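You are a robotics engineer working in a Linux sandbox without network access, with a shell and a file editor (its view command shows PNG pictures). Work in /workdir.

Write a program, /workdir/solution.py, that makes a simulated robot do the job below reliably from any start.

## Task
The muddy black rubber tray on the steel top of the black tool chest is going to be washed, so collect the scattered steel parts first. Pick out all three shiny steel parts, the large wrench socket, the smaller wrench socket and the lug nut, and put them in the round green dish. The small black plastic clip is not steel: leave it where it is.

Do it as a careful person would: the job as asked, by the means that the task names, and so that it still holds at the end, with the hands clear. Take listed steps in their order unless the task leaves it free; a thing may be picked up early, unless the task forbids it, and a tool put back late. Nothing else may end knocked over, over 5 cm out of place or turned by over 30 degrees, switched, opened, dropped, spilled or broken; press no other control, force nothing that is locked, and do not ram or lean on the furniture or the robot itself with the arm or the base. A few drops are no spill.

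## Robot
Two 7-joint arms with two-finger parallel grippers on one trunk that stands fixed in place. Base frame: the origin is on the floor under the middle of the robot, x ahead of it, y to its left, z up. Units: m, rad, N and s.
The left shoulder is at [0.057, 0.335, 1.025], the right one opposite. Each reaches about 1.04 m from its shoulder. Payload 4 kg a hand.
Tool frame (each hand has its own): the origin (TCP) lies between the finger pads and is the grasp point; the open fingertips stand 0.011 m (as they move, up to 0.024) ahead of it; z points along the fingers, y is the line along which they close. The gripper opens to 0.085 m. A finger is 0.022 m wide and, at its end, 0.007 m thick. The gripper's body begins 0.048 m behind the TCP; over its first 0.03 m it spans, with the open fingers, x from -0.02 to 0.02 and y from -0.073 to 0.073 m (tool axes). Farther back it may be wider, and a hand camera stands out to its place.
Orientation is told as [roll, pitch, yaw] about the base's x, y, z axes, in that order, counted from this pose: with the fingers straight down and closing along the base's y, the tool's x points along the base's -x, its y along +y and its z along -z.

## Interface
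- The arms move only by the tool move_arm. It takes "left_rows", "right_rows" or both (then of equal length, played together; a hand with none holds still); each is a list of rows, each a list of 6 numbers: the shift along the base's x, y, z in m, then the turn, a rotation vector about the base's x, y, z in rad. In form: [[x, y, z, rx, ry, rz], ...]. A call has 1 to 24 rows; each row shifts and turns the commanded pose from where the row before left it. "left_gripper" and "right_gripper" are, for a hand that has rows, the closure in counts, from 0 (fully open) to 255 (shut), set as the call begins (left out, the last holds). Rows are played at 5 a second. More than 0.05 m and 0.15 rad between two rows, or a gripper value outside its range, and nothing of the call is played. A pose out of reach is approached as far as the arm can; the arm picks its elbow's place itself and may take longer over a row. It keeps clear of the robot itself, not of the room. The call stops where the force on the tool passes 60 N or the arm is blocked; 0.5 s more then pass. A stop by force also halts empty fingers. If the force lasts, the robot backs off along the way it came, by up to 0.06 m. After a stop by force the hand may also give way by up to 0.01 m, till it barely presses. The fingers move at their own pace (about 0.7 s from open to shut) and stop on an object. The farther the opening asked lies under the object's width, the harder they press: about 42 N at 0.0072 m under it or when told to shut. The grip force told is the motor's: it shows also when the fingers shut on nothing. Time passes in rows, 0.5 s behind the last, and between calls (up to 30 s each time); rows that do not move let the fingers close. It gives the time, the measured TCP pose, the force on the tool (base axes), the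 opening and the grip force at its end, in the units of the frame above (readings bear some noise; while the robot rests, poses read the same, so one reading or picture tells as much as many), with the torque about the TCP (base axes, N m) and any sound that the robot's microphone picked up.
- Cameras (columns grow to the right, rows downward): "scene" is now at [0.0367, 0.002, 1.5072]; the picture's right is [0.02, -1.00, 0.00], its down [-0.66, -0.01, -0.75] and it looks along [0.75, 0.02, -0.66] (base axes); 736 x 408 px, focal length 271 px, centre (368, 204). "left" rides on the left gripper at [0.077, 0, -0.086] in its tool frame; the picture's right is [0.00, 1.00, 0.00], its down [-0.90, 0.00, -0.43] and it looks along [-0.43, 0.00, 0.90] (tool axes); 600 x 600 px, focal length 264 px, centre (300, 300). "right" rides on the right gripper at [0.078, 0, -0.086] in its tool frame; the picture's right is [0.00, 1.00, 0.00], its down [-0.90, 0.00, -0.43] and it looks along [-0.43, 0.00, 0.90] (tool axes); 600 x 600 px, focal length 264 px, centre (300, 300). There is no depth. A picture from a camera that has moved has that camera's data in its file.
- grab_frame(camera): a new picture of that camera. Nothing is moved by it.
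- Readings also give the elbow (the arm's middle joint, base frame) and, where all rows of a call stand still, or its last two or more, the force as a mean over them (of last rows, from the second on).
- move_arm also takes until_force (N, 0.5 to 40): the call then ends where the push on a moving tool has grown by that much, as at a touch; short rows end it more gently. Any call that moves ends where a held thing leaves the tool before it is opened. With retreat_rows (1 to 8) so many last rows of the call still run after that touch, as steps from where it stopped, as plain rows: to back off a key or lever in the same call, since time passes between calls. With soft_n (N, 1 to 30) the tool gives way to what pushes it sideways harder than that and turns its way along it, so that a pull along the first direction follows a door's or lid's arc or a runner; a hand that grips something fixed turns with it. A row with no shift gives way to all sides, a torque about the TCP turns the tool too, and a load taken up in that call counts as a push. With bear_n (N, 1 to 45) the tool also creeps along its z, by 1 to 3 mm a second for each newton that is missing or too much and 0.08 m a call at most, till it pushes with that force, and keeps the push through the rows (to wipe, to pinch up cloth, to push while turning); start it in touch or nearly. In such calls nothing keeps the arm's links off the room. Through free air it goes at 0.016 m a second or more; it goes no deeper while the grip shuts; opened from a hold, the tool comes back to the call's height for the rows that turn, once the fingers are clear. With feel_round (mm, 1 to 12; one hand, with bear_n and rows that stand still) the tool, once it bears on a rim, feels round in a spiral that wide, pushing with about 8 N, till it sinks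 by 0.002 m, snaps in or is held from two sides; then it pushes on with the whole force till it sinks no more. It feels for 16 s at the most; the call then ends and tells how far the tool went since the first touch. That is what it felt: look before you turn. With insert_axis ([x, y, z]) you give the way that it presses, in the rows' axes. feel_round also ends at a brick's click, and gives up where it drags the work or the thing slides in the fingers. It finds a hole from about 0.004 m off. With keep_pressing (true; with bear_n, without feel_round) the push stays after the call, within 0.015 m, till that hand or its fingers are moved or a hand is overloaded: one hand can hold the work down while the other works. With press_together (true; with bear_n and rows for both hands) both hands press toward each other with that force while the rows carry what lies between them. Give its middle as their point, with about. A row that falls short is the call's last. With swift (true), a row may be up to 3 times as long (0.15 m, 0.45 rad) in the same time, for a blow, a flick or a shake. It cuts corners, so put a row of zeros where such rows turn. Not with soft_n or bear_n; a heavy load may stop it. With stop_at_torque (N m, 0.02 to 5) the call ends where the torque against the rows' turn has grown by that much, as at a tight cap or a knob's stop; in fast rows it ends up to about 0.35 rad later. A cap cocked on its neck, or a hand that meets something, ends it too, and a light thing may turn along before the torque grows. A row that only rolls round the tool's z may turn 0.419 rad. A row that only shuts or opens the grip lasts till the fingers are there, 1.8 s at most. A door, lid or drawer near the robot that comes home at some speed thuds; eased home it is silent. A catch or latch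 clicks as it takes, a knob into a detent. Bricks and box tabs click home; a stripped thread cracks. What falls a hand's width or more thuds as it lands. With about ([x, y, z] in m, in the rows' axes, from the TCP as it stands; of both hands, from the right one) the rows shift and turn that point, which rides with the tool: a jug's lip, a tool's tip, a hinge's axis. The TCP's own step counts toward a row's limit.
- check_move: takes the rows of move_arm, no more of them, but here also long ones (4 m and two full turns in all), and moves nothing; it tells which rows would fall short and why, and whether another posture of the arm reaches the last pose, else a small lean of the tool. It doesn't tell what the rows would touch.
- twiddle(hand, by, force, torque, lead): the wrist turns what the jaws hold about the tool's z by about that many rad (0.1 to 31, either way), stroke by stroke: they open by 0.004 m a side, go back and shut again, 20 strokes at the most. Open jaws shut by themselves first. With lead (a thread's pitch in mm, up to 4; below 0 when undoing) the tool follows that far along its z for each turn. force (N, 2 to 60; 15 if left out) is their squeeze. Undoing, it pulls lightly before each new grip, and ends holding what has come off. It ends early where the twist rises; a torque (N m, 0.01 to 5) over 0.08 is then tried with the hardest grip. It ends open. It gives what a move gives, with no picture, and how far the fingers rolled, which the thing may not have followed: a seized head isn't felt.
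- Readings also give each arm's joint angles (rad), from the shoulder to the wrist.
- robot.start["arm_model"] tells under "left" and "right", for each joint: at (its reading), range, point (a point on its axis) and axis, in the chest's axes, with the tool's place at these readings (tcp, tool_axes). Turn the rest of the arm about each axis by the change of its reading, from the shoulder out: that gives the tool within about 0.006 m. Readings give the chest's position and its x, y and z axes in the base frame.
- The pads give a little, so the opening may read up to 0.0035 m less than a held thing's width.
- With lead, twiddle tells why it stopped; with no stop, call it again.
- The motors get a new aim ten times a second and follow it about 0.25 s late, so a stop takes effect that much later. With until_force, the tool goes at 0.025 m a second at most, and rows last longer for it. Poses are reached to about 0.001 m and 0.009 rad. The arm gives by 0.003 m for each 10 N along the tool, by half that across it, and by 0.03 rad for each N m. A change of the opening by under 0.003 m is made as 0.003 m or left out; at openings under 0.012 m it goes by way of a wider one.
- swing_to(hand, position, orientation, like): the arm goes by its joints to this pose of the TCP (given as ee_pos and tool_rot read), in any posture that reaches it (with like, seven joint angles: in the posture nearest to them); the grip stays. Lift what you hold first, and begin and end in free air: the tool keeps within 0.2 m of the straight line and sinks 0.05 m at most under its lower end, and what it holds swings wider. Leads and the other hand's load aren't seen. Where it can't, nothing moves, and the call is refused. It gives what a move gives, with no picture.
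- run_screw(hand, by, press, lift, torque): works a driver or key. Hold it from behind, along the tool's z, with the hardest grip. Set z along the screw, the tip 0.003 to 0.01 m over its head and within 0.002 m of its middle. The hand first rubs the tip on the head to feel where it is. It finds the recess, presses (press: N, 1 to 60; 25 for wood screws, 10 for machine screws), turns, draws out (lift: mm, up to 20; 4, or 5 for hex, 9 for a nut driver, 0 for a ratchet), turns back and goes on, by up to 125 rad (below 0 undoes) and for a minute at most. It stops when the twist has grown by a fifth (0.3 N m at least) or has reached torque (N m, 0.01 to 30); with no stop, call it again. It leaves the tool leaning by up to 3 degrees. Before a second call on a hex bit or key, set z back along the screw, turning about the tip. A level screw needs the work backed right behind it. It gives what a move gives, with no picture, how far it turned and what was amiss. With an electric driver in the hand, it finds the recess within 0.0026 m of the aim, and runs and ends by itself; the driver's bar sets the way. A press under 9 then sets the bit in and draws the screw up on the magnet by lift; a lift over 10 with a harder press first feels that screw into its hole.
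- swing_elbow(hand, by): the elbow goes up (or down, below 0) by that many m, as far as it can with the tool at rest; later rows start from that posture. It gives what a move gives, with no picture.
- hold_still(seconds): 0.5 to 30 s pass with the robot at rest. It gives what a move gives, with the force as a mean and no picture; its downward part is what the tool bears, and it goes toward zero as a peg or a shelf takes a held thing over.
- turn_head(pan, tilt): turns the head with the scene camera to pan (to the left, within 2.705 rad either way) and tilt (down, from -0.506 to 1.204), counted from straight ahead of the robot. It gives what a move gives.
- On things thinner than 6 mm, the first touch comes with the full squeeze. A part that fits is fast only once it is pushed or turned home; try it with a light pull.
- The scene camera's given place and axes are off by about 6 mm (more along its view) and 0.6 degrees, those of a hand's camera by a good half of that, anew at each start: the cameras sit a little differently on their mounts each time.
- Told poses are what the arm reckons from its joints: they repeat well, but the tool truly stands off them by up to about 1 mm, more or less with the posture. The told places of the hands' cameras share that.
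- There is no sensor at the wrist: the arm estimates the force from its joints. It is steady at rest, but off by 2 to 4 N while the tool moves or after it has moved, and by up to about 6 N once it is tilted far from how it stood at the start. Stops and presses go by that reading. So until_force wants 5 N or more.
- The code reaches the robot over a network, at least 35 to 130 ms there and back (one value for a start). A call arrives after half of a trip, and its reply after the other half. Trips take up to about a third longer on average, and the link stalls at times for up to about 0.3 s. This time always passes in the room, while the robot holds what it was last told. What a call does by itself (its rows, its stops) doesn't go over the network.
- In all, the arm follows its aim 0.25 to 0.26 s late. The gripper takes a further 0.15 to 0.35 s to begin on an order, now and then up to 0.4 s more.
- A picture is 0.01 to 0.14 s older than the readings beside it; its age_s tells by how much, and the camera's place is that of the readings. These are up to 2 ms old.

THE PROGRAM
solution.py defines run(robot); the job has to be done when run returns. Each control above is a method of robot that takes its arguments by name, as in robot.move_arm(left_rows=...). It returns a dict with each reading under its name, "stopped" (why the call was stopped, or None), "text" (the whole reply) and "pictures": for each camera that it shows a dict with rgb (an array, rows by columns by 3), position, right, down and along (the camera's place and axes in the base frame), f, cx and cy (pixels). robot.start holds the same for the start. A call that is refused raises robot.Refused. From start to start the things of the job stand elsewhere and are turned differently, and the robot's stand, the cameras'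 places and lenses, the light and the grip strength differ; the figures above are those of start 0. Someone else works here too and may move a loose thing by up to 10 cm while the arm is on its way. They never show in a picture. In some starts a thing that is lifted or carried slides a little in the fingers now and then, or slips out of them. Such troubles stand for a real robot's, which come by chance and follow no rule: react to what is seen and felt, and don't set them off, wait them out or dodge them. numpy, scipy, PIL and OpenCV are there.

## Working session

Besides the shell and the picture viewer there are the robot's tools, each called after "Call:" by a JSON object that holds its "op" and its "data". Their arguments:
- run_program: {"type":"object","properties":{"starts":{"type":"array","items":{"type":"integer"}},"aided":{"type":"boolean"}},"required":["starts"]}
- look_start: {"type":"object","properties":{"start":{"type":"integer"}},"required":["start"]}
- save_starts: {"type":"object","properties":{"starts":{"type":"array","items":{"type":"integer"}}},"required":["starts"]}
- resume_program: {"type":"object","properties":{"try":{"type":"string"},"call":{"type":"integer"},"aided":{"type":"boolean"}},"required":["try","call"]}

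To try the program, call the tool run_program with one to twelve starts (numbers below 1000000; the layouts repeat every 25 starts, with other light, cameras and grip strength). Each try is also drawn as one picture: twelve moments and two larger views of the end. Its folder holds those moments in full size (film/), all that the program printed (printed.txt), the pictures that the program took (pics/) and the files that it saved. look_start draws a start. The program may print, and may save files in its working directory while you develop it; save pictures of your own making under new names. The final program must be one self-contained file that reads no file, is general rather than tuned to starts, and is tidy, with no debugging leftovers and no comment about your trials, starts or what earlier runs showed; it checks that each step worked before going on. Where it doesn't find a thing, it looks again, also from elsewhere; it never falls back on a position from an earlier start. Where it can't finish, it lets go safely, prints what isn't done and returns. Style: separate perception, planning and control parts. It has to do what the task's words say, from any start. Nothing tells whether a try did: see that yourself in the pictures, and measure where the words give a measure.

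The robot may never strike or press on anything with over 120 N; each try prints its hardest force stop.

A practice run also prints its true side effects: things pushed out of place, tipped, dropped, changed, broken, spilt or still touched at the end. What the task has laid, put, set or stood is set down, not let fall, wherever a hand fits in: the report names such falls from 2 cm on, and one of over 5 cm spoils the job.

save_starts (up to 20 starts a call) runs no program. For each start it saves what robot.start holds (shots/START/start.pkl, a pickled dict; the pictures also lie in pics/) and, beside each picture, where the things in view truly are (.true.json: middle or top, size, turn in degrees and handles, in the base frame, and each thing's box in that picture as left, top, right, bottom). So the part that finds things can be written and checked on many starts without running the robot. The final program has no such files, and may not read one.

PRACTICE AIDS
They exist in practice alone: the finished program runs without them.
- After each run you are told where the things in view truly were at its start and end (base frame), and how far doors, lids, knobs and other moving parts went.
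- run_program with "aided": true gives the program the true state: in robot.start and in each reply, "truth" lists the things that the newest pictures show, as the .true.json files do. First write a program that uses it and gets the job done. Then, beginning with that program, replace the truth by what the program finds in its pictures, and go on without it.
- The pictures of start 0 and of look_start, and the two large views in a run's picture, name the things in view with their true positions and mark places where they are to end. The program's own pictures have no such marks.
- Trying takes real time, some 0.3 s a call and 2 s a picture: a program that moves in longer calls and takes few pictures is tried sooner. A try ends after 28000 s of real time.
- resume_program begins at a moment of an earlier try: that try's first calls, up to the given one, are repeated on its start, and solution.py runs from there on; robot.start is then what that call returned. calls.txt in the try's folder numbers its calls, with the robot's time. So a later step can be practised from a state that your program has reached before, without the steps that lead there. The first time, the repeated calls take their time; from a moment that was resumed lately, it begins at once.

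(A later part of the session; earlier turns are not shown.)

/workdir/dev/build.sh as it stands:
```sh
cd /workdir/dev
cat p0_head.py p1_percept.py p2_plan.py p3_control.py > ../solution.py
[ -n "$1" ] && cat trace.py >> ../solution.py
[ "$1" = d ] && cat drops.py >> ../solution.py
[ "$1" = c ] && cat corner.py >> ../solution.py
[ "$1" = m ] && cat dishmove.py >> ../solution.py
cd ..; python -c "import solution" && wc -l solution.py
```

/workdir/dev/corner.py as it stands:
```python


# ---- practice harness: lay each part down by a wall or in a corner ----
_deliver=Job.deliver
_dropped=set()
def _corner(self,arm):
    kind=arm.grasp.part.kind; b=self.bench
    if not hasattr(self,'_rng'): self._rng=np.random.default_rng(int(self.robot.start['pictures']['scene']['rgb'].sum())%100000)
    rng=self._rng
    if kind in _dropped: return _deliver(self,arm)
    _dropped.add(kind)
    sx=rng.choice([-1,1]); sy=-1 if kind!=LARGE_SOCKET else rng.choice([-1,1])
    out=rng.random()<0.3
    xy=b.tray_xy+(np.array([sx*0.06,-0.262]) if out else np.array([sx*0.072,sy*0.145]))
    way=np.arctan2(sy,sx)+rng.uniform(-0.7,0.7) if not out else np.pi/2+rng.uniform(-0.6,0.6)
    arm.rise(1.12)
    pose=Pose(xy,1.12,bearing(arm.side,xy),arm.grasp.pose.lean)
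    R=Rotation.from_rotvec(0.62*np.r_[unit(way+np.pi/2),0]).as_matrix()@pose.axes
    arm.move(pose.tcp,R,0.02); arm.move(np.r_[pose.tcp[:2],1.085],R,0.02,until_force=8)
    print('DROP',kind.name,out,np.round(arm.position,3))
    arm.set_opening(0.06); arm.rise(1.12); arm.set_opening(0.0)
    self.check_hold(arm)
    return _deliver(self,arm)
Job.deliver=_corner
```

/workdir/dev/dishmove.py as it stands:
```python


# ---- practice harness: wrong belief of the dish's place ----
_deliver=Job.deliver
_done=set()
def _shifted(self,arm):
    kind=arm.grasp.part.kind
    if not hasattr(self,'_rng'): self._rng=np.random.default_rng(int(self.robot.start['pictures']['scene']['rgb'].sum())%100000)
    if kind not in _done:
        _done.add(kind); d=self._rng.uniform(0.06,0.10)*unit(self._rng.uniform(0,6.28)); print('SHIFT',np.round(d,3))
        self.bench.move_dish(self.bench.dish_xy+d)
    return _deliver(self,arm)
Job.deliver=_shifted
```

```bash
cd /workdir && sh dev/build.sh && wc -l solution.py && sed -n 1,330p solution.py
```

```text
1300 solution.py
1300 solution.py
"""Collect the steel parts from the muddy tray and set them down in the green dish.

Three parts: perception (pictures -> places), planning (places -> poses) and control (poses -> moves).
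Units are metres and radians, in the robot's base frame unless a name says otherwise.
"""
from contextlib import suppress
from copy import copy
from dataclasses import dataclass, field, replace
from itertools import combinations, product

import cv2
import numpy as np
from scipy.ndimage import map_coordinates
from scipy.optimize import minimize
from scipy.spatial.transform import Rotation


# ======================================================================================
# The things of the job and the hand
# ======================================================================================

@dataclass(frozen=True)
class Kind:
    """A steel part: its width across flats, outer radius, length along its axis and bore's radius (0: none)."""
    name: str
    width: float
    radius: float
    length: float
    bore: float


LARGE_SOCKET = Kind("large socket", 0.0365, 0.0185, 0.040, 0.0132)
SMALL_SOCKET = Kind("smaller socket", 0.0265, 0.0135, 0.037, 0.0094)
LUG_NUT = Kind("lug nut", 0.019, 0.011, 0.032, 0.0)

CHEST_HEIGHT = 1.016                                    # a first guess; the height is measured
WORK_AREA = ((0.30, -0.70), (1.10, 0.70))
TRAY_HALF, TRAY_CORNER = np.array([0.200, 0.130]), 0.030
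TRAY_FLOOR, TRAY_MUD, TRAY_RIM = 0.007, 0.0115, 0.028   # above the chest top
TRAY_WALL = (0.012, 0.009)                              # from the outline to the inner face, at floor and rim
DISH_RADIUS = 0.067
DISH_FLOOR, DISH_RIM = 0.004, 0.031
DISH_WALL = (0.010, 0.002)
CLIP_RADIUS, CLIP_HEIGHT = 0.011, 0.019

MAX_OPENING = 0.085
PAD_HALF, PAD_LENGTH = 0.011, 0.0375


def unit(angle):
    return np.array([np.cos(angle), np.sin(angle)])


def turn(angle):
    return np.column_stack([unit(angle), unit(angle + np.pi / 2)])


def distance(a, b):
    return np.linalg.norm(np.subtract(a, b), axis=-1)


def tip_lead(opening):
    """How far the fingertips stand ahead of the TCP; they swing forward as they close."""
    return 0.024 - 0.013 * (opening / MAX_OPENING) ** 2.5


def gripper_sections(opening):
    """Half the gripper as pad, two links and body, each by cross-sections (half width, inner y, outer y, z)."""
    inner, tip = opening / 2, tip_lead(opening)
    heel = tip - PAD_LENGTH
    return [[(PAD_HALF, inner, inner + 0.009, tip), (PAD_HALF, inner, inner + 0.020, heel)],
            [(0.020, inner, inner + 0.020, heel), (0.020, 0.007, 0.030, -0.070)],
            [(0.014, inner + 0.010, inner + 0.030, heel), (0.014, 0.030, 0.080, -0.055)],
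            [(0.020, 0.0, 0.020, -0.047), (0.030, 0.0, 0.050, -0.065), (0.0, 0.0, 0.050, -0.095)]]


@dataclass(frozen=True)
class Part:
    """A steel part in its place. yaw is the axis of a lying part, or a flat's normal of a standing nut."""
    kind: Kind
    xy: np.ndarray
    lying: bool = False
    yaw: float = 0.0
    score: float = 0.0      # how well the pictures match: 0 is a mere guess, from 1 on it is sure

    @property
    def height(self):
        return self.kind.width if self.lying else self.kind.length

    @property
    def radius(self):
        return np.hypot(self.kind.radius, self.kind.length / 2) - 0.003 if self.lying else self.kind.radius

    def outline(self):
        """Points round the part as it is seen from above."""
        points = unit(np.linspace(0, 2 * np.pi, 24, endpoint=False)).T
        if not self.lying:
            return self.xy + self.kind.radius * points
        return self.xy + np.clip(1.3 * points, -1, 1) * (self.kind.length / 2, self.kind.radius) @ turn(self.yaw).T


@dataclass
class Bench:
    """What is known of the chest top and of the things on it."""
    top: float = CHEST_HEIGHT
    tray_xy: np.ndarray = None
    tray_yaw: float = 0.0
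    dish_xy: np.ndarray = None
    clip_xy: np.ndarray = None
    parts: dict = field(default_factory=dict)
    bystanders: list = field(default_factory=list)      # places of flat things that only look like a part

    def tray_depth(self, xy):
        """How far points lie inside the tray's outline (below 0: outside)."""
        beyond = np.abs((xy - self.tray_xy) @ turn(self.tray_yaw)) - (TRAY_HALF - TRAY_CORNER)
        return TRAY_CORNER - np.linalg.norm(np.maximum(beyond, 0), axis=-1) - np.minimum(beyond.max(-1), 0)

    def dish_depth(self, xy):
        """How far points lie inside the dish's rim (below 0: outside)."""
        return DISH_RADIUS - distance(xy, self.dish_xy)

    def floor(self, xy):
        """The height at which a thing rests at these points."""
        return self.top + TRAY_FLOOR * (self.tray_depth(xy) > 0) + DISH_FLOOR * (self.dish_depth(xy) > 0)

    def in_dish(self, part):
        return self.dish_depth(part.xy) > DISH_WALL[0]

    def other_parts(self, ignored):
        """The parts whose places are known, but for one kind; the widest comes first."""
        known = [part for part in self.parts.values() if part.kind != ignored and part.score > 0]
        return sorted(known, key=lambda part: -part.kind.width)

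    def obstacles(self, ignored):
        """The small things but one kind of part, as upright cylinders (centre, radius, top)."""
        things = [(part.xy, part.radius, part.height) for part in self.other_parts(ignored)]
        things += [(xy, 0.025, 0.010) for xy in self.bystanders]
        if self.clip_xy is not None:
            things.append((self.clip_xy, CLIP_RADIUS, CLIP_HEIGHT))
        return [(xy, radius, self.floor(xy) + height) for xy, radius, height in things]

    def move_dish(self, xy):
        """Takes note of a new place of the dish; what is in it has gone along."""
        if self.dish_xy is not None and distance(xy, self.dish_xy) > 0.006:
            self.parts.update({kind: replace(part, xy=part.xy + xy - self.dish_xy)
                               for kind, part in self.parts.items() if self.in_dish(part)})
        self.dish_xy = xy


# ======================================================================================
# Perception
# ======================================================================================

class Grid:
    """A patch of the chest top in square cells; columns run along x, rows along y."""

    def __init__(self, low, high, cell=0.001):
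        self.cell = cell
        self.xy = np.stack(np.meshgrid(np.arange(low[0], high[0], cell), np.arange(low[1], high[1], cell)), -1)

    @classmethod
    def around(cls, centre, reach, cell=0.001):
        return cls(np.asarray(centre) - reach, np.asarray(centre) + reach, cell)

    def within(self, centre, reach):
        return distance(self.xy, centre) < reach

    def peak(self, score):
        """The best cell of a score map: its index, its place and its value."""
        index = np.unravel_index(np.argmax(score), score.shape)
        return index, self.xy[index].copy(), float(score[index])


class View:
    """One picture with its camera; a hand's view also knows which pixels its own gripper hides."""

    def __init__(self, picture, mount_error=(0, 0, 0), tool=None, opening=MAX_OPENING):
        self.rgb = np.asarray(picture["rgb"], np.float32)[..., :3]
        self.axes = np.array([picture["right"], picture["down"], picture["along"]], float)
        self.position = np.asarray(picture["position"], float) + np.asarray(mount_error) @ self.axes
        self.focal = float(picture["f"])
        self.centre = np.array([picture["cx"], picture["cy"]]) - 0.5
        self.tool = tool
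        self.free = np.ones(self.rgb.shape[:2], np.uint8)
        if tool is not None:
            position, axes = tool
            for side, body in product((-1, 1), gripper_sections(opening)):
                corners = [(x, side * y, z) for half, y0, y1, z in body for x in (-half, half) for y in (y0, y1)]
                self._hide(position + np.array(corners) @ axes.T)
            self.free = cv2.erode(self.free, np.ones((7, 7), np.uint8))

    def project(self, points):
        seen = (points - self.position) @ self.axes.T
        return self.centre + self.focal * seen[..., :2] / np.maximum(seen[..., 2:], 0.01)

    def _hide(self, corners):
        cv2.fillConvexPoly(self.free, cv2.convexHull(np.int32(np.round(self.project(corners)))), 0)

    def without(self, obstacles, floor):
        """The same view with some upright cylinders (centre, radius, top) hidden as well."""
        view = copy(self)
        view.free = self.free.copy()
        for centre, radius, top in obstacles:
            ring = centre + circle_outline(radius + 0.003, 16)[0]
            view._hide(np.vstack([np.insert(ring, 2, height, axis=1) for height in (floor, top)]))
        return view

    def from_above(self, grid, height, masked=True):
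        """The picture laid on the grid at a height (one, or one for each cell), and which cells it shows."""
        points = np.dstack([grid.xy, np.broadcast_to(height, grid.xy.shape[:2])])
        pixels = self.project(points).astype(np.float32)
        pixels_per_cell = grid.cell * self.focal / (self.position[2] - np.mean(height))
        source = cv2.GaussianBlur(self.rgb, (0, 0), max(0.3, 0.35 * pixels_per_cell))
        image = cv2.remap(source, pixels, None, cv2.INTER_LINEAR, borderMode=cv2.BORDER_REPLICATE)
        free = self.free if masked else np.ones_like(self.free)
        return image, cv2.remap(free, pixels, None, cv2.INTER_NEAREST).astype(np.float32)


def blur(image, sigma):
    return cv2.GaussianBlur(np.float32(image), (0, 0), sigma)


def gradient(image, sigma):
    smooth = blur(image, sigma)
    return cv2.Sobel(smooth, cv2.CV_32F, 1, 0) / 8, cv2.Sobel(smooth, cv2.CV_32F, 0, 1) / 8


def sharp_edges(image, shown):
    """Three maps: the strength (0 to 1) of crisp edges, and that times cos and sin of their doubled direction.

    Mud and the blurred reflections in the steel top have soft edges, which count for little.
    """
    level = np.log(image + 25)
    gx, gy = gradient(level, 0.7)
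    wide_x, wide_y = gradient(level, 2.5)
    power = (gx * gx + gy * gy).mean(-1) + 1e-9
    crisp = np.maximum(np.sqrt(power) - np.sqrt((wide_x ** 2 + wide_y ** 2).mean(-1)), 0) ** 2
    strength = shown * crisp / (crisp + 0.016 ** 2)
    return np.dstack([strength, strength * (gx * gx - gy * gy).mean(-1) / power,
                      strength * (2 * gx * gy).mean(-1) / power])


def colour_ratios(image):
    """Brownness, greenness and blueness of each pixel, free of its brightness."""
    red, green, blue = np.moveaxis(np.log(image + 10), -1, 0)
    return np.minimum(red - blue, 2.5 * (green - blue)), green - np.maximum(red, blue), blue - np.maximum(red, green)


def ramp(value, low, high):
    return np.float32(np.clip((value - low) / (high - low), 0, 1))


# ---- outlines and their matching -----------------------------------------------------

def circle_outline(radius, count=72):
    """Points on an outline and the directions of its normals there."""
    normals = np.linspace(0, 2 * np.pi, count, endpoint=False)
    return radius * unit(normals).T, normals


def polygon_outline(corners):
    points, normals = [], []
    for start, end in zip(corners, np.roll(corners, -1, 0)):
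        count = int(np.linalg.norm(end - start) / 0.001) + 1
        points.extend(start + np.outer((np.arange(count) + 0.5) / count, end - start))
        normals.extend([np.arctan2(start[0] - end[0], end[1] - start[1])] * count)
    return np.array(points), np.array(normals)


def outline_kernel(outlines, cell):
    """A filter that gives the weighted mean, along the outlines, of the edges that follow them."""
    half = int(max(np.abs(points).max() for (points, _), _ in outlines) / cell) + 3
    kernel = np.zeros((2 * half + 1, 2 * half + 1, 3), np.float32)
    for (points, normals), weight in outlines:
        value = weight / len(points) * np.column_stack([0 * normals, np.cos(2 * normals), np.sin(2 * normals)])
        base = np.floor(points / cell).astype(int)
        for step in ((0, 0), (0, 1), (1, 0), (1, 1)):
            share = np.prod(1 - np.abs(points / cell - base - step), axis=1)
            column, row = (base + step + half).T
            np.add.at(kernel, (row, column), value * share[:, None])
    return kernel


def correlate(maps, kernel):
    return sum(cv2.filter2D(maps[..., k], -1, kernel[..., k], borderType=cv2.BORDER_CONSTANT)
               for k in range(kernel.shape[-1]) if kernel[..., k].any())


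def local_mean(values, radius, cell):
    size = 2 * int(radius / cell) + 1
    return cv2.boxFilter(values, -1, (size, size), borderType=cv2.BORDER_CONSTANT)


def agree(scores, shown):
    """Joins the views' score maps, so that only what lies at the supposed height in two or more scores well."""
    if len(scores) == 1:
        return scores[0] * shown[0]
    total = sum(np.sqrt(np.maximum(0.5 * (score + cv2.dilate(score, np.ones((3, 3)))), 0)) * seen
                for score, seen in zip(scores, shown))
    return (total / np.maximum(np.sum(shown, 0), 2)) ** 2


def best_turn(grid, maps, yaws, allowed):
    index, xy, score = grid.peak(blur(np.max(maps, 0), 0.7) * allowed)
    return xy, float(yaws[np.argmax([turned[index] for turned in maps])]), score


# ---- the hand camera's mount ---------------------------------------------------------

def pad_strip_outline():
    """Points and tangents (tool frame) round the light strips on the open pads' sides."""
    points, tangents = [], []
    for side in (-1, 1):
        corners = [(0.0442, -0.0265), (0.0442, 0.0085), (0.0497, 0.0085), (0.0497, -0.0265)][::side]
        corners = np.array([(PAD_HALF, side * y, z) for y, z in corners])
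        for start, end in zip(corners, np.roll(corners, -1, 0)):
            for share in np.linspace(0.1, 0.9, 6 if start[2] == end[2] else 12):
                points.append(start + share * (end - start))
                tangents.append(end - start)
    return np.array(points), np.array(tangents)


def find_mount_error(views):
    """How far a hand's camera truly sits off its told place (its own axes), from where it sees the open pads."""
    points, tangents = pad_strip_outline()
    position, axes = views[0].tool
    seen = (position + points @ axes.T - views[0].position) @ views[0].axes.T
    ahead = seen + 1e-3 * tangents @ axes.T @ views[0].axes.T
    along = ahead[:, :2] / ahead[:, 2:] - seen[:, :2] / seen[:, 2:]
    along /= np.linalg.norm(along, axis=1, keepdims=True)
```

```bash
cd /workdir && sed -n 330,690p solution.py
```

```text
    along /= np.linalg.norm(along, axis=1, keepdims=True)
    against_room = points[:, 2] > points[:, 2].max() - 1e-6
    level = np.mean([np.log(view.rgb.mean(-1) + 10) for view in views], 0)

    def match(slopes, errors):
        moved = seen - errors[:, None]
        column, row = np.moveaxis(views[0].centre + views[0].focal * moved[..., :2] / moved[..., 2:], -1, 0)
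        gx, gy = (map_coordinates(slope, [row, column], order=1) for slope in slopes)
        step = gy * along[:, 0] - gx * along[:, 1]
        step = np.where(against_room, np.abs(step), step)
        return (np.sign(step) * np.sqrt(np.abs(step) + 0.003)).mean(1)

    sideways, depths = np.arange(-0.012, 0.0121, 0.001), np.arange(-0.024, 0.0241, 0.002)
    errors = np.stack(np.meshgrid(sideways, sideways, depths), -1).reshape(-1, 3)
    rough = errors[np.argmax(match(gradient(level, 2.0), errors))]
    slopes = gradient(level, 0.8)
    simplex = 1e3 * rough + np.vstack([np.zeros(3), 0.7 * np.eye(3)])
    fit = minimize(lambda mm: -match(slopes, mm[None] / 1e3)[0], simplex[0], method="Nelder-Mead",
                   options={"initial_simplex": simplex, "xatol": 0.02})
    return fit.x / 1e3 if -fit.fun > 0.2 else np.zeros(3)


# ---- tray and dish -------------------------------------------------------------------

def largest_patch(grid, mask, least_area):
    count, labels, stats, _ = cv2.connectedComponentsWithStats(np.uint8(mask))
    if count < 2 or stats[1:, cv2.CC_STAT_AREA].max() * grid.cell ** 2 < least_area:
        return None
    return grid.xy[labels == 1 + np.argmax(stats[1:, cv2.CC_STAT_AREA])]


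def balanced_top(view, grid, height):
    """The chest top from above with the colour cast taken out; most of it is grey."""
    image, shown = view.from_above(grid, height)
    level = np.log(image[shown > 0] + 10)
    cast = np.median(level - level.mean(-1, keepdims=True), 0)
    return (image + 10) / np.exp(cast) - 10, shown


def spot_tray(view, top):
    """The rough middle and direction of the tray from its mud, or None."""
    grid = Grid(*WORK_AREA, 0.004)
    image, shown = balanced_top(view, grid, top + TRAY_FLOOR)
    mud = blur(colour_ratios(image)[0] * shown > 0.22, 4) > 0.45
    patch = largest_patch(grid, mud, 0.012)
    if patch is None:
        return None
    long_axis = np.linalg.eigh(np.cov(patch.T))[1][:, 1]
    return patch.mean(0), float(np.arctan2(long_axis[1], long_axis[0]))


def spot_dish(view, top):
    """The rough middle of the dish from its colour, or None."""
    grid = Grid(*WORK_AREA, 0.004)
    image, shown = balanced_top(view, grid, top + 0.7 * DISH_RIM)
    green = blur(ramp(colour_ratios(image)[1], 0.2, 0.45) * shown, 2) > 0.5
    patch = largest_patch(grid, green, 0.003)
    return None if patch is None else patch.mean(0)


def mud_pattern(image):
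    brown = colour_ratios(image)[0]
    return np.clip(blur(brown, 1) - blur(brown, 5), -0.06, 0.06)


def likeness(a, b):
    """The correlation of two patterns over the cells that both show."""
    return (a * b).sum() / (1e-9 + np.sqrt((a * a * (b != 0)).sum() * (b * b * (a != 0)).sum()))


def measure_top(views, bench):
    """The height of the chest top, from the level at which the views agree on the mud's pattern, or None."""
    grid = Grid.around(bench.tray_xy, 0.2, 0.002)
    muddy = bench.tray_depth(grid.xy) > 0.04
    heights = bench.top + np.arange(-0.04, 0.0401, 0.002)
    fits = []
    for height in heights:
        laid = [view.from_above(grid, height + TRAY_MUD) for view in views]
        patterns = [mud_pattern(image) * shown * muddy for image, shown in laid]
        fits.append(np.mean([likeness(*pair) for pair in combinations(patterns, 2)]))
    best = int(np.argmax(fits))
    if fits[best] < 0.5 or best in (0, len(fits) - 1):
        return None
    before, peak, after = fits[best - 1:best + 2]
    return float(heights[best] + 0.001 * (before - after) / (before - 2 * peak + after))


def find_tray(views, bench):
    """The tray's middle and direction from the outer edge of its rim, near where it was thought to be, or None."""
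    grid = Grid.around(bench.tray_xy, 0.33, 0.002)
    laid = [view.from_above(grid, bench.top + TRAY_RIM - 0.001) for view in views]
    edges = sum(sharp_edges(*each) for each in laid) / np.maximum(sum(shown for _, shown in laid), 1)[..., None]
    angles = np.linspace(0, 2 * np.pi, 32, endpoint=False) + np.pi / 32
    corners = np.sign(unit(angles).T) * (TRAY_HALF - TRAY_CORNER) + (TRAY_CORNER - 0.003) * unit(angles).T
    yaws = bench.tray_yaw + np.radians(np.arange(-15, 15.1, 1.0))
    rims = [polygon_outline(corners @ turn(yaw).T) for yaw in yaws]
    maps = [correlate(edges, outline_kernel([(rim, 1.0)], grid.cell)) for rim in rims]
    xy, yaw, score = best_turn(grid, maps, yaws, grid.within(bench.tray_xy, 0.12))
    return (xy, yaw) if score > 0.15 else None


def find_dish(view, bench):
    """The dish's middle from its rim, with green inside, near where it was thought to be, or None."""
    grid = Grid.around(bench.dish_xy, 0.2)
    image, shown = view.from_above(grid, bench.top + DISH_RIM)
    green = ramp(colour_ratios(image)[1], 0.1, 0.35) * shown
    lined = cv2.dilate(green, np.ones((7, 7), np.uint8))[..., None] * sharp_edges(image, shown)
    rim = correlate(lined, outline_kernel([(circle_outline(DISH_RADIUS, 360), 1.0)], grid.cell))
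    offsets = distance(Grid.around((0, 0), 0.0705).xy, -0.0005)
    inside = np.float32((offsets < DISH_RADIUS - 0.001) & (offsets > DISH_RADIUS - 0.009))
    _, xy, score = grid.peak(blur(rim * cv2.filter2D(green, -1, inside / inside.sum()), 0.7))
    return xy if score > 0.08 else None


# ---- the small things ----------------------------------------------------------------

def standing_filters(kind, yaw, cell):
    """The edges on the top of a standing part."""
    if kind.bore:
        return [outline_kernel([(circle_outline(kind.width / 2), 0.7), (circle_outline(kind.bore), 0.3)], cell)]
    hexagon = kind.radius * unit(yaw + np.radians(np.arange(30, 360, 60))).T
    return [outline_kernel([(polygon_outline(hexagon), 1.0)], cell)]


def lying_filters(kind, yaw, cell):
    """A part on its side: lengthwise streaks, crosswise ends, a socket's blue band or a nut's seat, calm all round."""
    end, side = kind.length / 2, kind.width / 2
    reach = (int((np.hypot(end, side) + 0.010) / cell) + 0.5) * cell
    along, across = np.moveaxis((Grid.around((0, 0), reach, cell).xy + cell / 2) @ turn(yaw), -1, 0)
    outside = np.maximum(np.abs(along) - end, np.abs(across) - side)
    middle = np.abs(across) < 0.85 * side

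    def mean_over(region):
        return region / np.sum(region)

    def kernel(edges, crosswise, blue=0.0):
        directed = [crosswise * np.cos(2 * yaw), crosswise * np.sin(2 * yaw)]
        return np.float32(np.dstack(np.broadcast_arrays(edges, *directed, blue)))

    around = mean_over((outside > 0.0035) & (outside < 0.0085))
    if kind.bore:
        streaks = mean_over((np.abs(along) < end - 0.002) & (outside < 0.001))
        ends = mean_over(np.exp(-((np.abs(along) - end) / 0.0018) ** 2) * middle)
        band = mean_over((np.abs(along + end - 0.009) < 0.002) & middle)
        body = mean_over(outside < 0)
        return [kernel(0.35 * body - 0.55 * around, 0.35 * ends - 0.5 * streaks, 0.35 * band - 0.5 * around)]
    flats = mean_over((along > -0.4 * end) & (along < end) & (np.abs(across) < side + 0.002))
    head = mean_over(np.exp(-((along - end) / 0.002) ** 2) * middle)
    seat = mean_over((along > -end - 0.001) & (along < -0.3 * end) & middle)
    return [kernel(0.3 * flats - 0.6 * around, -0.7 * flats), kernel(0.3 * head - 0.6 * around, 0.7 * head),
            kernel(0.6 * seat - 0.6 * around, 0.4 * seat)]


def part_cues(image, shown):
    """The maps that the parts' filters work on: the three of the edges, and blueness."""
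    return np.dstack([sharp_edges(image, shown), shown * ramp(colour_ratios(image)[2], 0.15, 0.4)])


def match_part(sought, reach, views, bench, floor=None, cell=0.001):
    """The best match of a part, standing or lying as the sought one does, within some reach of its place.

    With a floor given, the part is taken to be in the hand, with its underside at that height.
    """
    kind, held = sought.kind, floor is not None
    grid = Grid.around(sought.xy, reach + 0.035, cell)
    allowed, others = grid.within(sought.xy, reach), [] if held else bench.obstacles(kind)
    for centre, radius, _ in others:
        allowed &= ~grid.within(centre, radius + 0.005)
    if sought.lying:
        filters, yaws, sure = lying_filters, np.arange(0, 360, 10), 0.30 if kind.bore else 0.15
        views, height, least_shown = [view.without(others, bench.top) for view in views], 0.65 * kind.width, 0.7
    else:
        filters, yaws, sure = standing_filters, [0] if kind.bore else np.arange(0, 60, 7.5), 0.40
        height, least_shown = kind.length, 0.85
    laid = [view.from_above(grid, (floor if held else bench.floor(grid.xy)) + height, not held) for view in views]
    cues = [part_cues(*each) for each in laid]
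    shown = [local_mean(seen, 0.8 * sought.radius, cell) > least_shown for _, seen in laid]
    if not held:        # a patterned floor has edges everywhere, so that anything seems to match
        edges, area = sum(cue[..., 0] for cue in cues), sum(seen for _, seen in laid)
        allowed &= local_mean(edges, 0.05, cell) < 0.46 * local_mean(area, 0.05, cell)
    maps = []
    for yaw in np.radians(yaws):
        kernels = filters(kind, yaw, cell)
        responses = np.maximum([[correlate(cue, kernel) for kernel in kernels] for cue in cues], 0)
        maps.append(agree(responses.prod(1) ** (1 / len(kernels)), shown))
    xy, yaw, score = best_turn(grid, maps, np.radians(yaws), allowed)
    return replace(sought, xy=xy, yaw=yaw, score=score / sure)


def confirm_part(part, views, bench):
    """The part as the views show it if it is where it was thought to be, else None."""
    seen = match_part(part, 0.012, views, bench)
    return seen if seen.score > 0.6 else None


def seek_part(kind, centre, reach, views, bench, first_views):
    """The best match of a part near a place, standing or lying; what lay there from the first is noted and left out."""
    standing = match_part(Part(kind, centre), reach, views, bench)
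    if standing.score >= 1:
        return standing
    while True:
        lying = match_part(Part(kind, centre, lying=True), reach, views, bench)
        doubtful = lying.score > 0.6 and not kind.bore and bench.floor(lying.xy) == bench.top
        at_first = (match_part(lying, 0.008, [view], bench).score for view in first_views)
        if not doubtful or max(at_first) < 0.55 * lying.score:
            return max(standing, lying, key=lambda part: part.score)
        bench.bystanders.append(lying.xy)


def measure_sag(part, foot, view, bench):
    """A held, upright part as it hangs and how far its underside is below the expected height, or None."""
    sags = np.arange(0, 0.03, 0.002)
    matches = [match_part(part, 0.016, [view], bench, foot - sag, 0.0005) for sag in sags]
    best = int(np.argmax([match.score for match in matches]))
    return (matches[best], float(sags[best])) if matches[best].score > 0.6 else None


def find_clip(views, bench):
    """The clip's place from the rim of its flat foot, which is darker than its surroundings, or None."""
    grid = Grid.around(bench.tray_xy, 0.24)
    laid = [view.from_above(grid, bench.top + TRAY_FLOOR + 0.002) for view in views]
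    kernel = outline_kernel([(circle_outline(CLIP_RADIUS), 1.0)], grid.cell)
    scores = []
    for image, seen in laid:
        level = np.log(image.mean(-1) + 25)
        dark = ramp(blur(level, 14) - blur(level, 4), -0.05, 0.1)
        scores.append(dark * correlate(sharp_edges(image, seen), kernel))
    shown = [local_mean(seen, CLIP_RADIUS, grid.cell) > 0.85 for _, seen in laid]
    allowed = bench.tray_depth(grid.xy) > TRAY_WALL[0]
    for part in bench.parts.values():
        allowed &= ~grid.within(part.xy, part.radius + 0.005)
    _, xy, score = grid.peak(blur(agree(scores, shown), 0.7) * allowed)
    return xy if score > 0.35 else None


# ======================================================================================
# Planning
# ======================================================================================

SHOULDERS = {"right": np.array([0.06, -0.335, 1.025]), "left": np.array([0.06, 0.335, 1.025])}
ARM_SPAN, HAND_LENGTH = 0.720, 0.3095       # shoulder to wrist, nearly stretched; wrist to TCP
LEANS = np.radians([35, 40, 45, 50, 55])    # the chest is too high for fingers that point straight down
GRASP_DEPTH = 0.012                         # a part's middle lies this far ahead of the TCP
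HOVER = 0.090                               # TCP height over the chest top at which the fingers clear everything
TIP_GAP = 0.004                             # least height of the fingertips over the floor
GRIP_OVERLAP = 0.027                        # the fingertips go this far below a standing part's top
RELEASE_SLACK = 0.005                       # each finger opens this far to let go
CARRY_MARGIN = 0.018                        # room under a carried part, which may slide down in the fingers
DISH_MARGIN = 0.012                         # the same over the dish, just after a look at how the part hangs
DISH_STANDOFF = 0.105                       # that look is taken this far from the dish's middle

# For the first, second and last part: where in the dish it tends (ahead, to the left) and the room that is enough.
DISH_SLOTS = (((0.060, -0.030), 0.004), ((0.035, 0.057), 0.004), ((-0.010, 0.0), 0.008))


@dataclass(frozen=True)
class Pose:
    """A pose of a hand: the place between its pads, the TCP's height, and where to and how far the fingers lean."""
    xy: np.ndarray
    z: float
    heading: float
    lean: float

    @property
    def axes(self):
        ahead, sin, cos = unit(self.heading), np.sin(self.lean), np.cos(self.lean)
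        return np.column_stack([[*(cos * ahead), sin], [ahead[1], -ahead[0], 0], [*(sin * ahead), -cos]])

    @property
    def tcp(self):
        return np.array([*(self.xy - GRASP_DEPTH * np.sin(self.lean) * unit(self.heading)), self.z])


@dataclass(frozen=True)
class Grasp:
    """How a hand takes a part: its pose, the part's width between the pads and the opening on the way down."""
    side: str
    part: Part
    pose: Pose
    width: float
    opening: float
    above_foot: float       # the TCP's height over the part's underside

    def part_at(self, pose):
        """The held part when the hand is at another pose of the same lean."""
        turned = pose.heading - self.pose.heading
        return replace(self.part, xy=pose.xy + turn(turned) @ (self.part.xy - self.pose.xy), yaw=self.part.yaw + turned)


def wrap(angle, period=2 * np.pi):
    return (angle + period / 2) % period - period / 2


def bearing(side, xy):
    """The direction from an arm's shoulder to a place."""
    x, y = xy - SHOULDERS[side][:2]
    return float(np.arctan2(y, x))


def in_reach(side, pose):
    return distance(pose.tcp - HAND_LENGTH * pose.axes[:, 2], SHOULDERS[side]) < ARM_SPAN


def least_lean(side, xy, z, heading=None):
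    """The least lean with which an arm gets to a place, or None."""
    heading = bearing(side, xy) if heading is None else heading
    return next((lean for lean in LEANS if in_reach(side, Pose(xy, z, heading, lean))), None)


def lean_for_dish(side, bench):
    """The least lean with which an arm gets all over the dish, or None."""
    far_side = bench.dish_xy + 0.033 * unit(bearing(side, bench.dish_xy))
    return least_lean(side, far_side, bench.top + HOVER)


# ---- where to look from --------------------------------------------------------------

def parking_pose(side, bench):
    outward = np.sign(SHOULDERS[side][1])
    return Pose(np.array([0.42, 0.55 * outward]), bench.top + 0.235, 0.5 * outward, LEANS[0])


def side_for(xy, bench):
    """The hand that looks at a place and works there: the one on the dish's side, if it gets there."""
    near, far = sorted(SHOULDERS, key=lambda side: distance(bench.dish_xy, SHOULDERS[side][:2]))
    if in_reach(near, Pose(xy, bench.top + HOVER, bearing(near, xy), LEANS[2])):
        return near
    return min((near, far), key=lambda side: distance(xy, SHOULDERS[side][:2]))


def viewpoints(side, spot, offsets, bench):
    """Poses that look at a spot; each offset is (back from it, to its left, above the chest top)."""
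    heading = bearing(side, spot)
    poses = []
    for back, left, height in offsets:
        while True:
            xy = spot + turn(heading) @ (-back, left)
            lean = least_lean(side, xy, bench.top + height, heading)
            if lean is not None and lean <= LEANS[2]:
                break
            back += 0.01
        poses.append(Pose(xy, bench.top + height, heading, lean))
    return poses


def search_spots(guess, bench):
    """Spots that cover the tray, the dish and the chest top round them, the nearest to the guess first."""
    low = np.minimum(bench.tray_xy - (0.15, 0.21), bench.dish_xy - 0.10)
    high = np.maximum(bench.tray_xy + (0.10, 0.21), bench.dish_xy + 0.05)
    columns, rows = (np.linspace(a, b, int((b - a) / 0.13) + 2) for a, b in zip(low, high))
    lattice = np.stack(np.meshgrid(columns, rows), -1).reshape(-1, 2)
    return [guess, *sorted(lattice, key=lambda spot: distance(spot, guess))]


# ---- room for the hand ---------------------------------------------------------------

def finger_points(width, opening):
    """Points (tool frame) on the underside of the space that the fingers sweep between two openings."""
    points = []
    for gap in {width, (width + opening) / 2, opening}:
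        for first, last in np.array(gripper_sections(gap)[:3]):
```

```bash
cd /workdir && sed -n 690,1000p solution.py
```

```text
        for first, last in np.array(gripper_sections(gap)[:3]):
            for half, inner, outer, z in np.linspace(first, last, 8):
                points.extend((-half, y, z) for y in np.linspace(inner, outer, 4))
        half, inner, outer, z = gripper_sections(gap)[0][0]
        points.extend((x, y, z) for x in (-half / 2, 0, half / 2, half) for y in np.linspace(inner, outer, 3))
    return np.vstack([points, np.array(points) * (1, -1, 1)])


def clearance(points, bench, ignored):
    """How far the nearest of the points stays from the walls of tray and dish and from the small things."""
    xy, height = points[:, :2], points[:, 2] - bench.top
    gaps = []
    for depth, floor, rim, walls in ((bench.tray_depth(xy), TRAY_FLOOR, TRAY_RIM, TRAY_WALL),
                                     (bench.dish_depth(xy), DISH_FLOOR, DISH_RIM, DISH_WALL)):
        gaps.append(np.max([-depth, depth - np.interp(height, (floor, rim), walls), height - rim], 0))
    for centre, radius, top in bench.obstacles(ignored):
        gaps.append(np.maximum(distance(xy, centre) - radius, points[:, 2] - top))
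    return float(np.min(gaps))


def ways_to_grip(part, outward):
    """Headings from which to take a part, each with the part's width between the pads and a cost."""
    for heading in outward + np.radians(np.arange(-100, 101, 5 if part.lying else 10)):
        cost = 0.002 * abs(heading - outward)
        if not part.lying:
            askew = 0 if part.kind.bore else abs(wrap(heading - part.yaw, np.pi / 3))
            yield heading, part.kind.width, cost + 0.004 * askew
            continue
        across, by_ends = abs(wrap(heading - part.yaw, np.pi)), abs(wrap(heading + np.pi / 2 - part.yaw, np.pi))
        if across < np.radians(25):
            yield heading, 2 * part.kind.radius, cost + 0.008 * across
        elif by_ends < np.radians(10):
            yield heading, part.kind.length, cost + 0.002 + 0.015 * by_ends


def plan_grasps(part, bench, blocked):
    """Grasps of a part with their clearances, the best first; those like a blocked one come late."""
    floor = bench.floor(part.xy)
    lowest = TIP_GAP if part.lying else part.height - GRIP_OVERLAP
    highest = part.height / 2 - 0.005 if part.lying else part.height - 0.008
    tip_heights = np.arange(lowest, max(highest, lowest) + 0.001, 0.006)
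    swept, options = {}, []
    for side in SHOULDERS:
        for_dish = lean_for_dish(side, bench)
        for heading, width, cost in ways_to_grip(part, bearing(side, part.xy)):
            lean = least_lean(side, part.xy, bench.top + HOVER, heading)
            if lean is None:
                continue
            lean = max(lean, for_dish or 0)
            cost += 0.008 * (lean - LEANS[0]) + 0.005 * (for_dish is None)
            cost += 0.004 * sum(distance(old.part.xy, part.xy) < 0.015 and abs(old.pose.heading - heading) < 0.3
                                for old in blocked)
            spread = np.ptp(part.outline() @ unit(heading + np.pi / 2))
            for slack, tip_height, shift in product((0.014, 0.008, 0.004), tip_heights, (0, -0.005, 0.005)):
                opening = round(spread + 2 * slack, 3)
                if (width, opening) not in swept:
                    swept[width, opening] = finger_points(width, opening)
                above_foot = tip_height + tip_lead(width) * np.cos(lean) + PAD_HALF * np.sin(lean)
                pose = Pose(part.xy + shift * unit(heading), floor + above_foot, heading, lean)
                room = clearance(pose.tcp + swept[width, opening] @ pose.axes.T, bench, part.kind)
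                merit = min(room, 3 * room, 0.7 * slack) - cost - 0.2 * (tip_height - lowest) - 0.3 * abs(shift)
                options.append((merit, room, Grasp(side, part, pose, width, opening, above_foot)))
    return [(room, grasp) for _, room, grasp in sorted(options, key=lambda option: -option[0])]


def plan_release(grasp, bench, spots, wish, enough, shunned=()):
    """The pose in which to set a held part down: at one of the spots, near the wish, with enough room; or None."""
    fingers = finger_points(grasp.width, grasp.width + 2 * RELEASE_SLACK)
    best, best_merit = None, -np.inf
    for spot, swing in product(sorted(spots, key=lambda xy: distance(xy, wish)), np.radians([0, -20, 20, -40, 40])):
        cost = 0.08 * distance(spot, wish) + 0.002 * abs(swing)
        floor = bench.floor(spot)
        pose = Pose(spot, floor + grasp.above_foot, bearing(grasp.side, spot) + swing, grasp.pose.lean)
        if enough - cost <= best_merit or any(distance(spot, xy) < 0.015 for xy in shunned):
            continue
        if not in_reach(grasp.side, replace(pose, z=bench.top + HOVER)):
            continue
        part = grasp.part_at(pose)
        foot = np.insert(np.vstack([part.outline(), (part.outline() + part.xy) / 2, part.xy]), 2, floor, axis=1)
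        for_foot = clearance(foot, bench, part.kind)
        room = min(for_foot, 3 * for_foot, clearance(pose.tcp + fingers @ pose.axes.T, bench, part.kind))
        if min(room, enough) - cost > best_merit:
            best, best_merit = pose, min(room, enough) - cost
    return best


def plan_into_dish(grasp, bench, shunned=()):
    """Where in the dish a held part goes: the far side fills first, so that the hand has room for the last part."""
    taken = sum(bench.in_dish(part) for part in bench.other_parts(grasp.part.kind))
    wish, enough = DISH_SLOTS[taken]
    wish = bench.dish_xy + turn(bearing(grasp.side, bench.dish_xy)) @ wish
    spots = Grid.around(bench.dish_xy, DISH_RADIUS, 0.003).xy.reshape(-1, 2)
    spots = spots[bench.dish_depth(spots) > DISH_WALL[0] + grasp.part.radius]
    return plan_release(grasp, bench, spots, wish, enough, shunned)


def plan_onto_tray(grasp, bench, shunned=()):
    """A free place on the tray, toward the dish, from where either hand can take a part."""
    towards = bench.dish_xy - bench.tray_xy
    wish = bench.tray_xy + 0.06 * towards / np.linalg.norm(towards)
    spots = Grid.around(bench.tray_xy, TRAY_HALF[0], 0.01).xy.reshape(-1, 2)
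    return plan_release(grasp, bench, spots[bench.tray_depth(spots) > 0.05], wish, 0.02, shunned)


def carry_height(grasp, start, end, bench, margin):
    """The TCP's height at which a held part clears all that lies on the straight way between two places."""
    way = np.linspace(start, end, 100)
    tops = [top for centre, radius, top in bench.obstacles(grasp.part.kind)
            if distance(way, centre).min() < radius + grasp.part.radius + 0.004]
    return max([bench.top + DISH_RIM, *tops]) + margin + grasp.above_foot


# ======================================================================================
# Control
# ======================================================================================

TOOL_AT_ZERO = np.diag([-1.0, 1.0, -1.0])
ELBOW_UP = [-0.5, 0.2, 0.0, 1.2, 0.0, 1.2, 0.0]
MAX_ROWS = 24
EMPTY_OPENING = 0.012
HEAD_POSES = ((0.0, 0.65), (-0.4, 0.65), (0.4, 0.65), (0.0, 0.95), (0.0, 0.35))

# Sets of views of a spot: (back from it, to its left, above the chest top).
TRAY_VIEWS = (((0.17, -0.06, 0.155), (0.12, 0.08, 0.155), (0.04, 0.0, 0.155)),
              ((0.20, 0.05, 0.165), (0.12, -0.10, 0.155), (0.06, 0.05, 0.165)))
DISH_VIEWS = ((0.07, 0.0, 0.150), (0.16, 0.10, 0.155), (0.27, 0.04, 0.155))
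WIDE_VIEWS = ((0.12, -0.04, 0.140), (0.10, 0.04, 0.140), (0.02, 0.0, 0.140))
CLOSE_VIEWS = ((0.06, -0.03, 0.100), (0.04, 0.03, 0.100))
SEARCH_REACH = 0.13

ORDER = (SMALL_SOCKET, LUG_NUT, LARGE_SOCKET)       # the large socket needs the middle of the dish, so it is last
TURN_TRIES = 5      # after so many tries on one part the others have their turn
MAX_TRIES = 10


class Setback(Exception):
    """A step has not worked out; its weight is the number of tries that it uses up."""

    def __init__(self, what, weight=1):
        super().__init__(what)
        self.weight = weight


class Arm:
    """One arm with its gripper and camera."""

    def __init__(self, robot, side):
        self.robot, self.side, self.readings = robot, side, robot.start
        self.pad_views = [View(robot.start["pictures"][side], tool=self.tool)]
        self.mount_error = np.zeros(3)
        self.parked = False
        self.grasp = None

    @property
    def position(self):
        return np.array(self.readings[f"{self.side}_ee_pos"])

    @property
    def axes(self):
        return Rotation.from_euler("xyz", self.readings[f"{self.side}_tool_rot"]).as_matrix() @ TOOL_AT_ZERO

    @property
    def tool(self):
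        return self.position, self.axes

    @property
    def opening(self):
        return self.readings[f"{self.side}_gripper_width"]

    @property
    def between_pads(self):
        return (self.position + GRASP_DEPTH * self.axes[:, 2])[:2]

    def _row_to(self, position, axes):
        return np.concatenate([position - self.position, Rotation.from_matrix(axes @ self.axes.T).as_rotvec()])

    def _play(self, rows, opening=None, **options):
        if opening is not None:
            options[f"{self.side}_gripper"] = int(np.clip(255 * (1 - opening / MAX_OPENING), 0, 255))
        self.readings = self.robot.move_arm(**{f"{self.side}_rows": rows}, **options)
        self.parked = False
        return self.readings["stopped"]

    def move(self, position, axes, step=0.04, **options):
        """Goes straight to a pose of the tool; gives the reason if it was stopped on the way."""
        whole = self._row_to(position, axes)
        count = int(max(np.linalg.norm(whole[:3]) / step, np.linalg.norm(whole[3:]) / 0.12)) + 1
        for played in range(0, count, MAX_ROWS):
            stopped = self._play([(whole / count).tolist()] * min(MAX_ROWS, count - played), **options)
            if stopped:
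                return stopped
        return None

    def rise(self, z):
        if self.position[2] < z - 0.003:
            self.move(np.array([*self.position[:2], z]), self.axes, 0.02)

    def set_opening(self, opening):
        self._play([[0.0] * 6], opening)

    def wait(self):
        self.readings = self.robot.hold_still(seconds=0.5)

    def grips(self, width):
        """Whether the fingers press on something that wide; slack or moving fingers get time to settle."""
        for _ in range(3):
            pressing = self.readings[f"{self.side}_grip_force"] > 5
            if pressing and abs(self.opening - width) < 0.0045:
                return True
            self.wait()
        return False

    def reaches(self, first, second):
        """Whether the arm can go to one pose and on from there to another of the same orientation."""
        rows = [self._row_to(first.tcp, first.axes).tolist(), [*(second.tcp - first.tcp).tolist(), 0.0, 0.0, 0.0]]
        return "fall short" not in self.robot.check_move(**{f"{self.side}_rows": rows})["text"]

    def travel(self, pose, bench):
        """Takes the empty hand up, opens it and goes over everything to a pose."""
        self.rise(bench.top + HOVER)
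        stopped = self.move(pose.tcp, pose.axes, opening=MAX_OPENING)
        if stopped:
            raise Setback(f"the {self.side} hand was stopped on its way: {stopped}")

    def unfold(self, bench):
        """Brings the hand from its first pose to the parking pose, with the camera on top."""
        pose = parking_pose(self.side, bench)
        orientation = Rotation.from_matrix(pose.axes @ TOOL_AT_ZERO).as_euler("xyz").tolist()
        try:
            self.readings = self.robot.swing_to(hand=self.side, position=pose.tcp.tolist(), orientation=orientation,
                                                like=ELBOW_UP)
        except self.robot.Refused:
            self.travel(pose, bench)
        self.parked = True

    def park(self, bench):
        if not self.parked:
            self.travel(parking_pose(self.side, bench), bench)
            self.parked = True

    def _snap(self):
        """Takes a picture at rest; the first few with open fingers also show how the camera sits on its mount."""
        self.wait()
        picture = self.robot.grab_frame(camera=self.side)["pictures"][self.side]
        if self.opening > MAX_OPENING - 0.002 and len(self.pad_views) < 4:
            self.pad_views.append(View(picture, tool=self.tool))
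            self.mount_error = find_mount_error(self.pad_views)
        return picture, self.tool, self.opening

    def look(self):
        picture, tool, opening = self._snap()
        return View(picture, self.mount_error, tool, opening)

    def look_from(self, poses, bench):
        shots = []
        for pose in poses:
            self.travel(pose, bench)
            shots.append(self._snap())
        return [View(picture, self.mount_error, tool, opening) for picture, tool, opening in shots]


class Job:
    """The steps of the job, each of which checks its outcome and raises a Setback where it is amiss."""

    def __init__(self, robot):
        self.robot = robot
        self.arms = {side: Arm(robot, side) for side in SHOULDERS}
        self.bench = Bench()
        self.first_views = []       # the chest top before anything was carried over it
        self.blocked = []           # grasps that have failed
        self.set_down = set()       # kinds that were last let go of on the dish's floor
        self.in_dish = set()        # kinds that were seen in the dish since

    # ---- looking ---------------------------------------------------------------------

    def take_arm(self, side):
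        """One arm, after the other has made way."""
        for arm in self.arms.values():
            if arm.side != side:
                arm.park(self.bench)
        return self.arms[side]

    def look_at(self, spot, offsets):
        arm = self.take_arm(side_for(spot, self.bench))
        return arm.look_from(viewpoints(arm.side, spot, offsets, self.bench), self.bench)

    def look_round(self, spot, name):
        """What a spotting function finds with the head camera, which looks about until it does."""
        for pan, tilt in HEAD_POSES:
            self.robot.turn_head(pan=pan, tilt=tilt)
            found = spot(View(self.robot.grab_frame(camera="scene")["pictures"]["scene"]), self.bench.top)
            if found is not None:
                return found
        raise Setback(f"the {name} was not found", TURN_TRIES)

    def update_dish(self, views):
        """Takes the dish's place from the nearest view that shows it; tells whether one did."""
        for view in sorted(views, key=lambda view: distance(view.position[:2], self.bench.dish_xy)):
            xy = find_dish(view, self.bench) if distance(view.position[:2], self.bench.dish_xy) < 0.25 else None
            if xy is not None:
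                self.bench.move_dish(xy)
                return True
        return False

    def survey_tray(self):
        """Measures the chest's height and the tray, and finds the clip and the parts that stand on it."""
        bench, missing = self.bench, list(ORDER)
        for offsets in TRAY_VIEWS:
            views = self.look_at(bench.tray_xy, offsets)
            bench.top = measure_top(views, bench) or bench.top
            tray = find_tray(views, bench)
```

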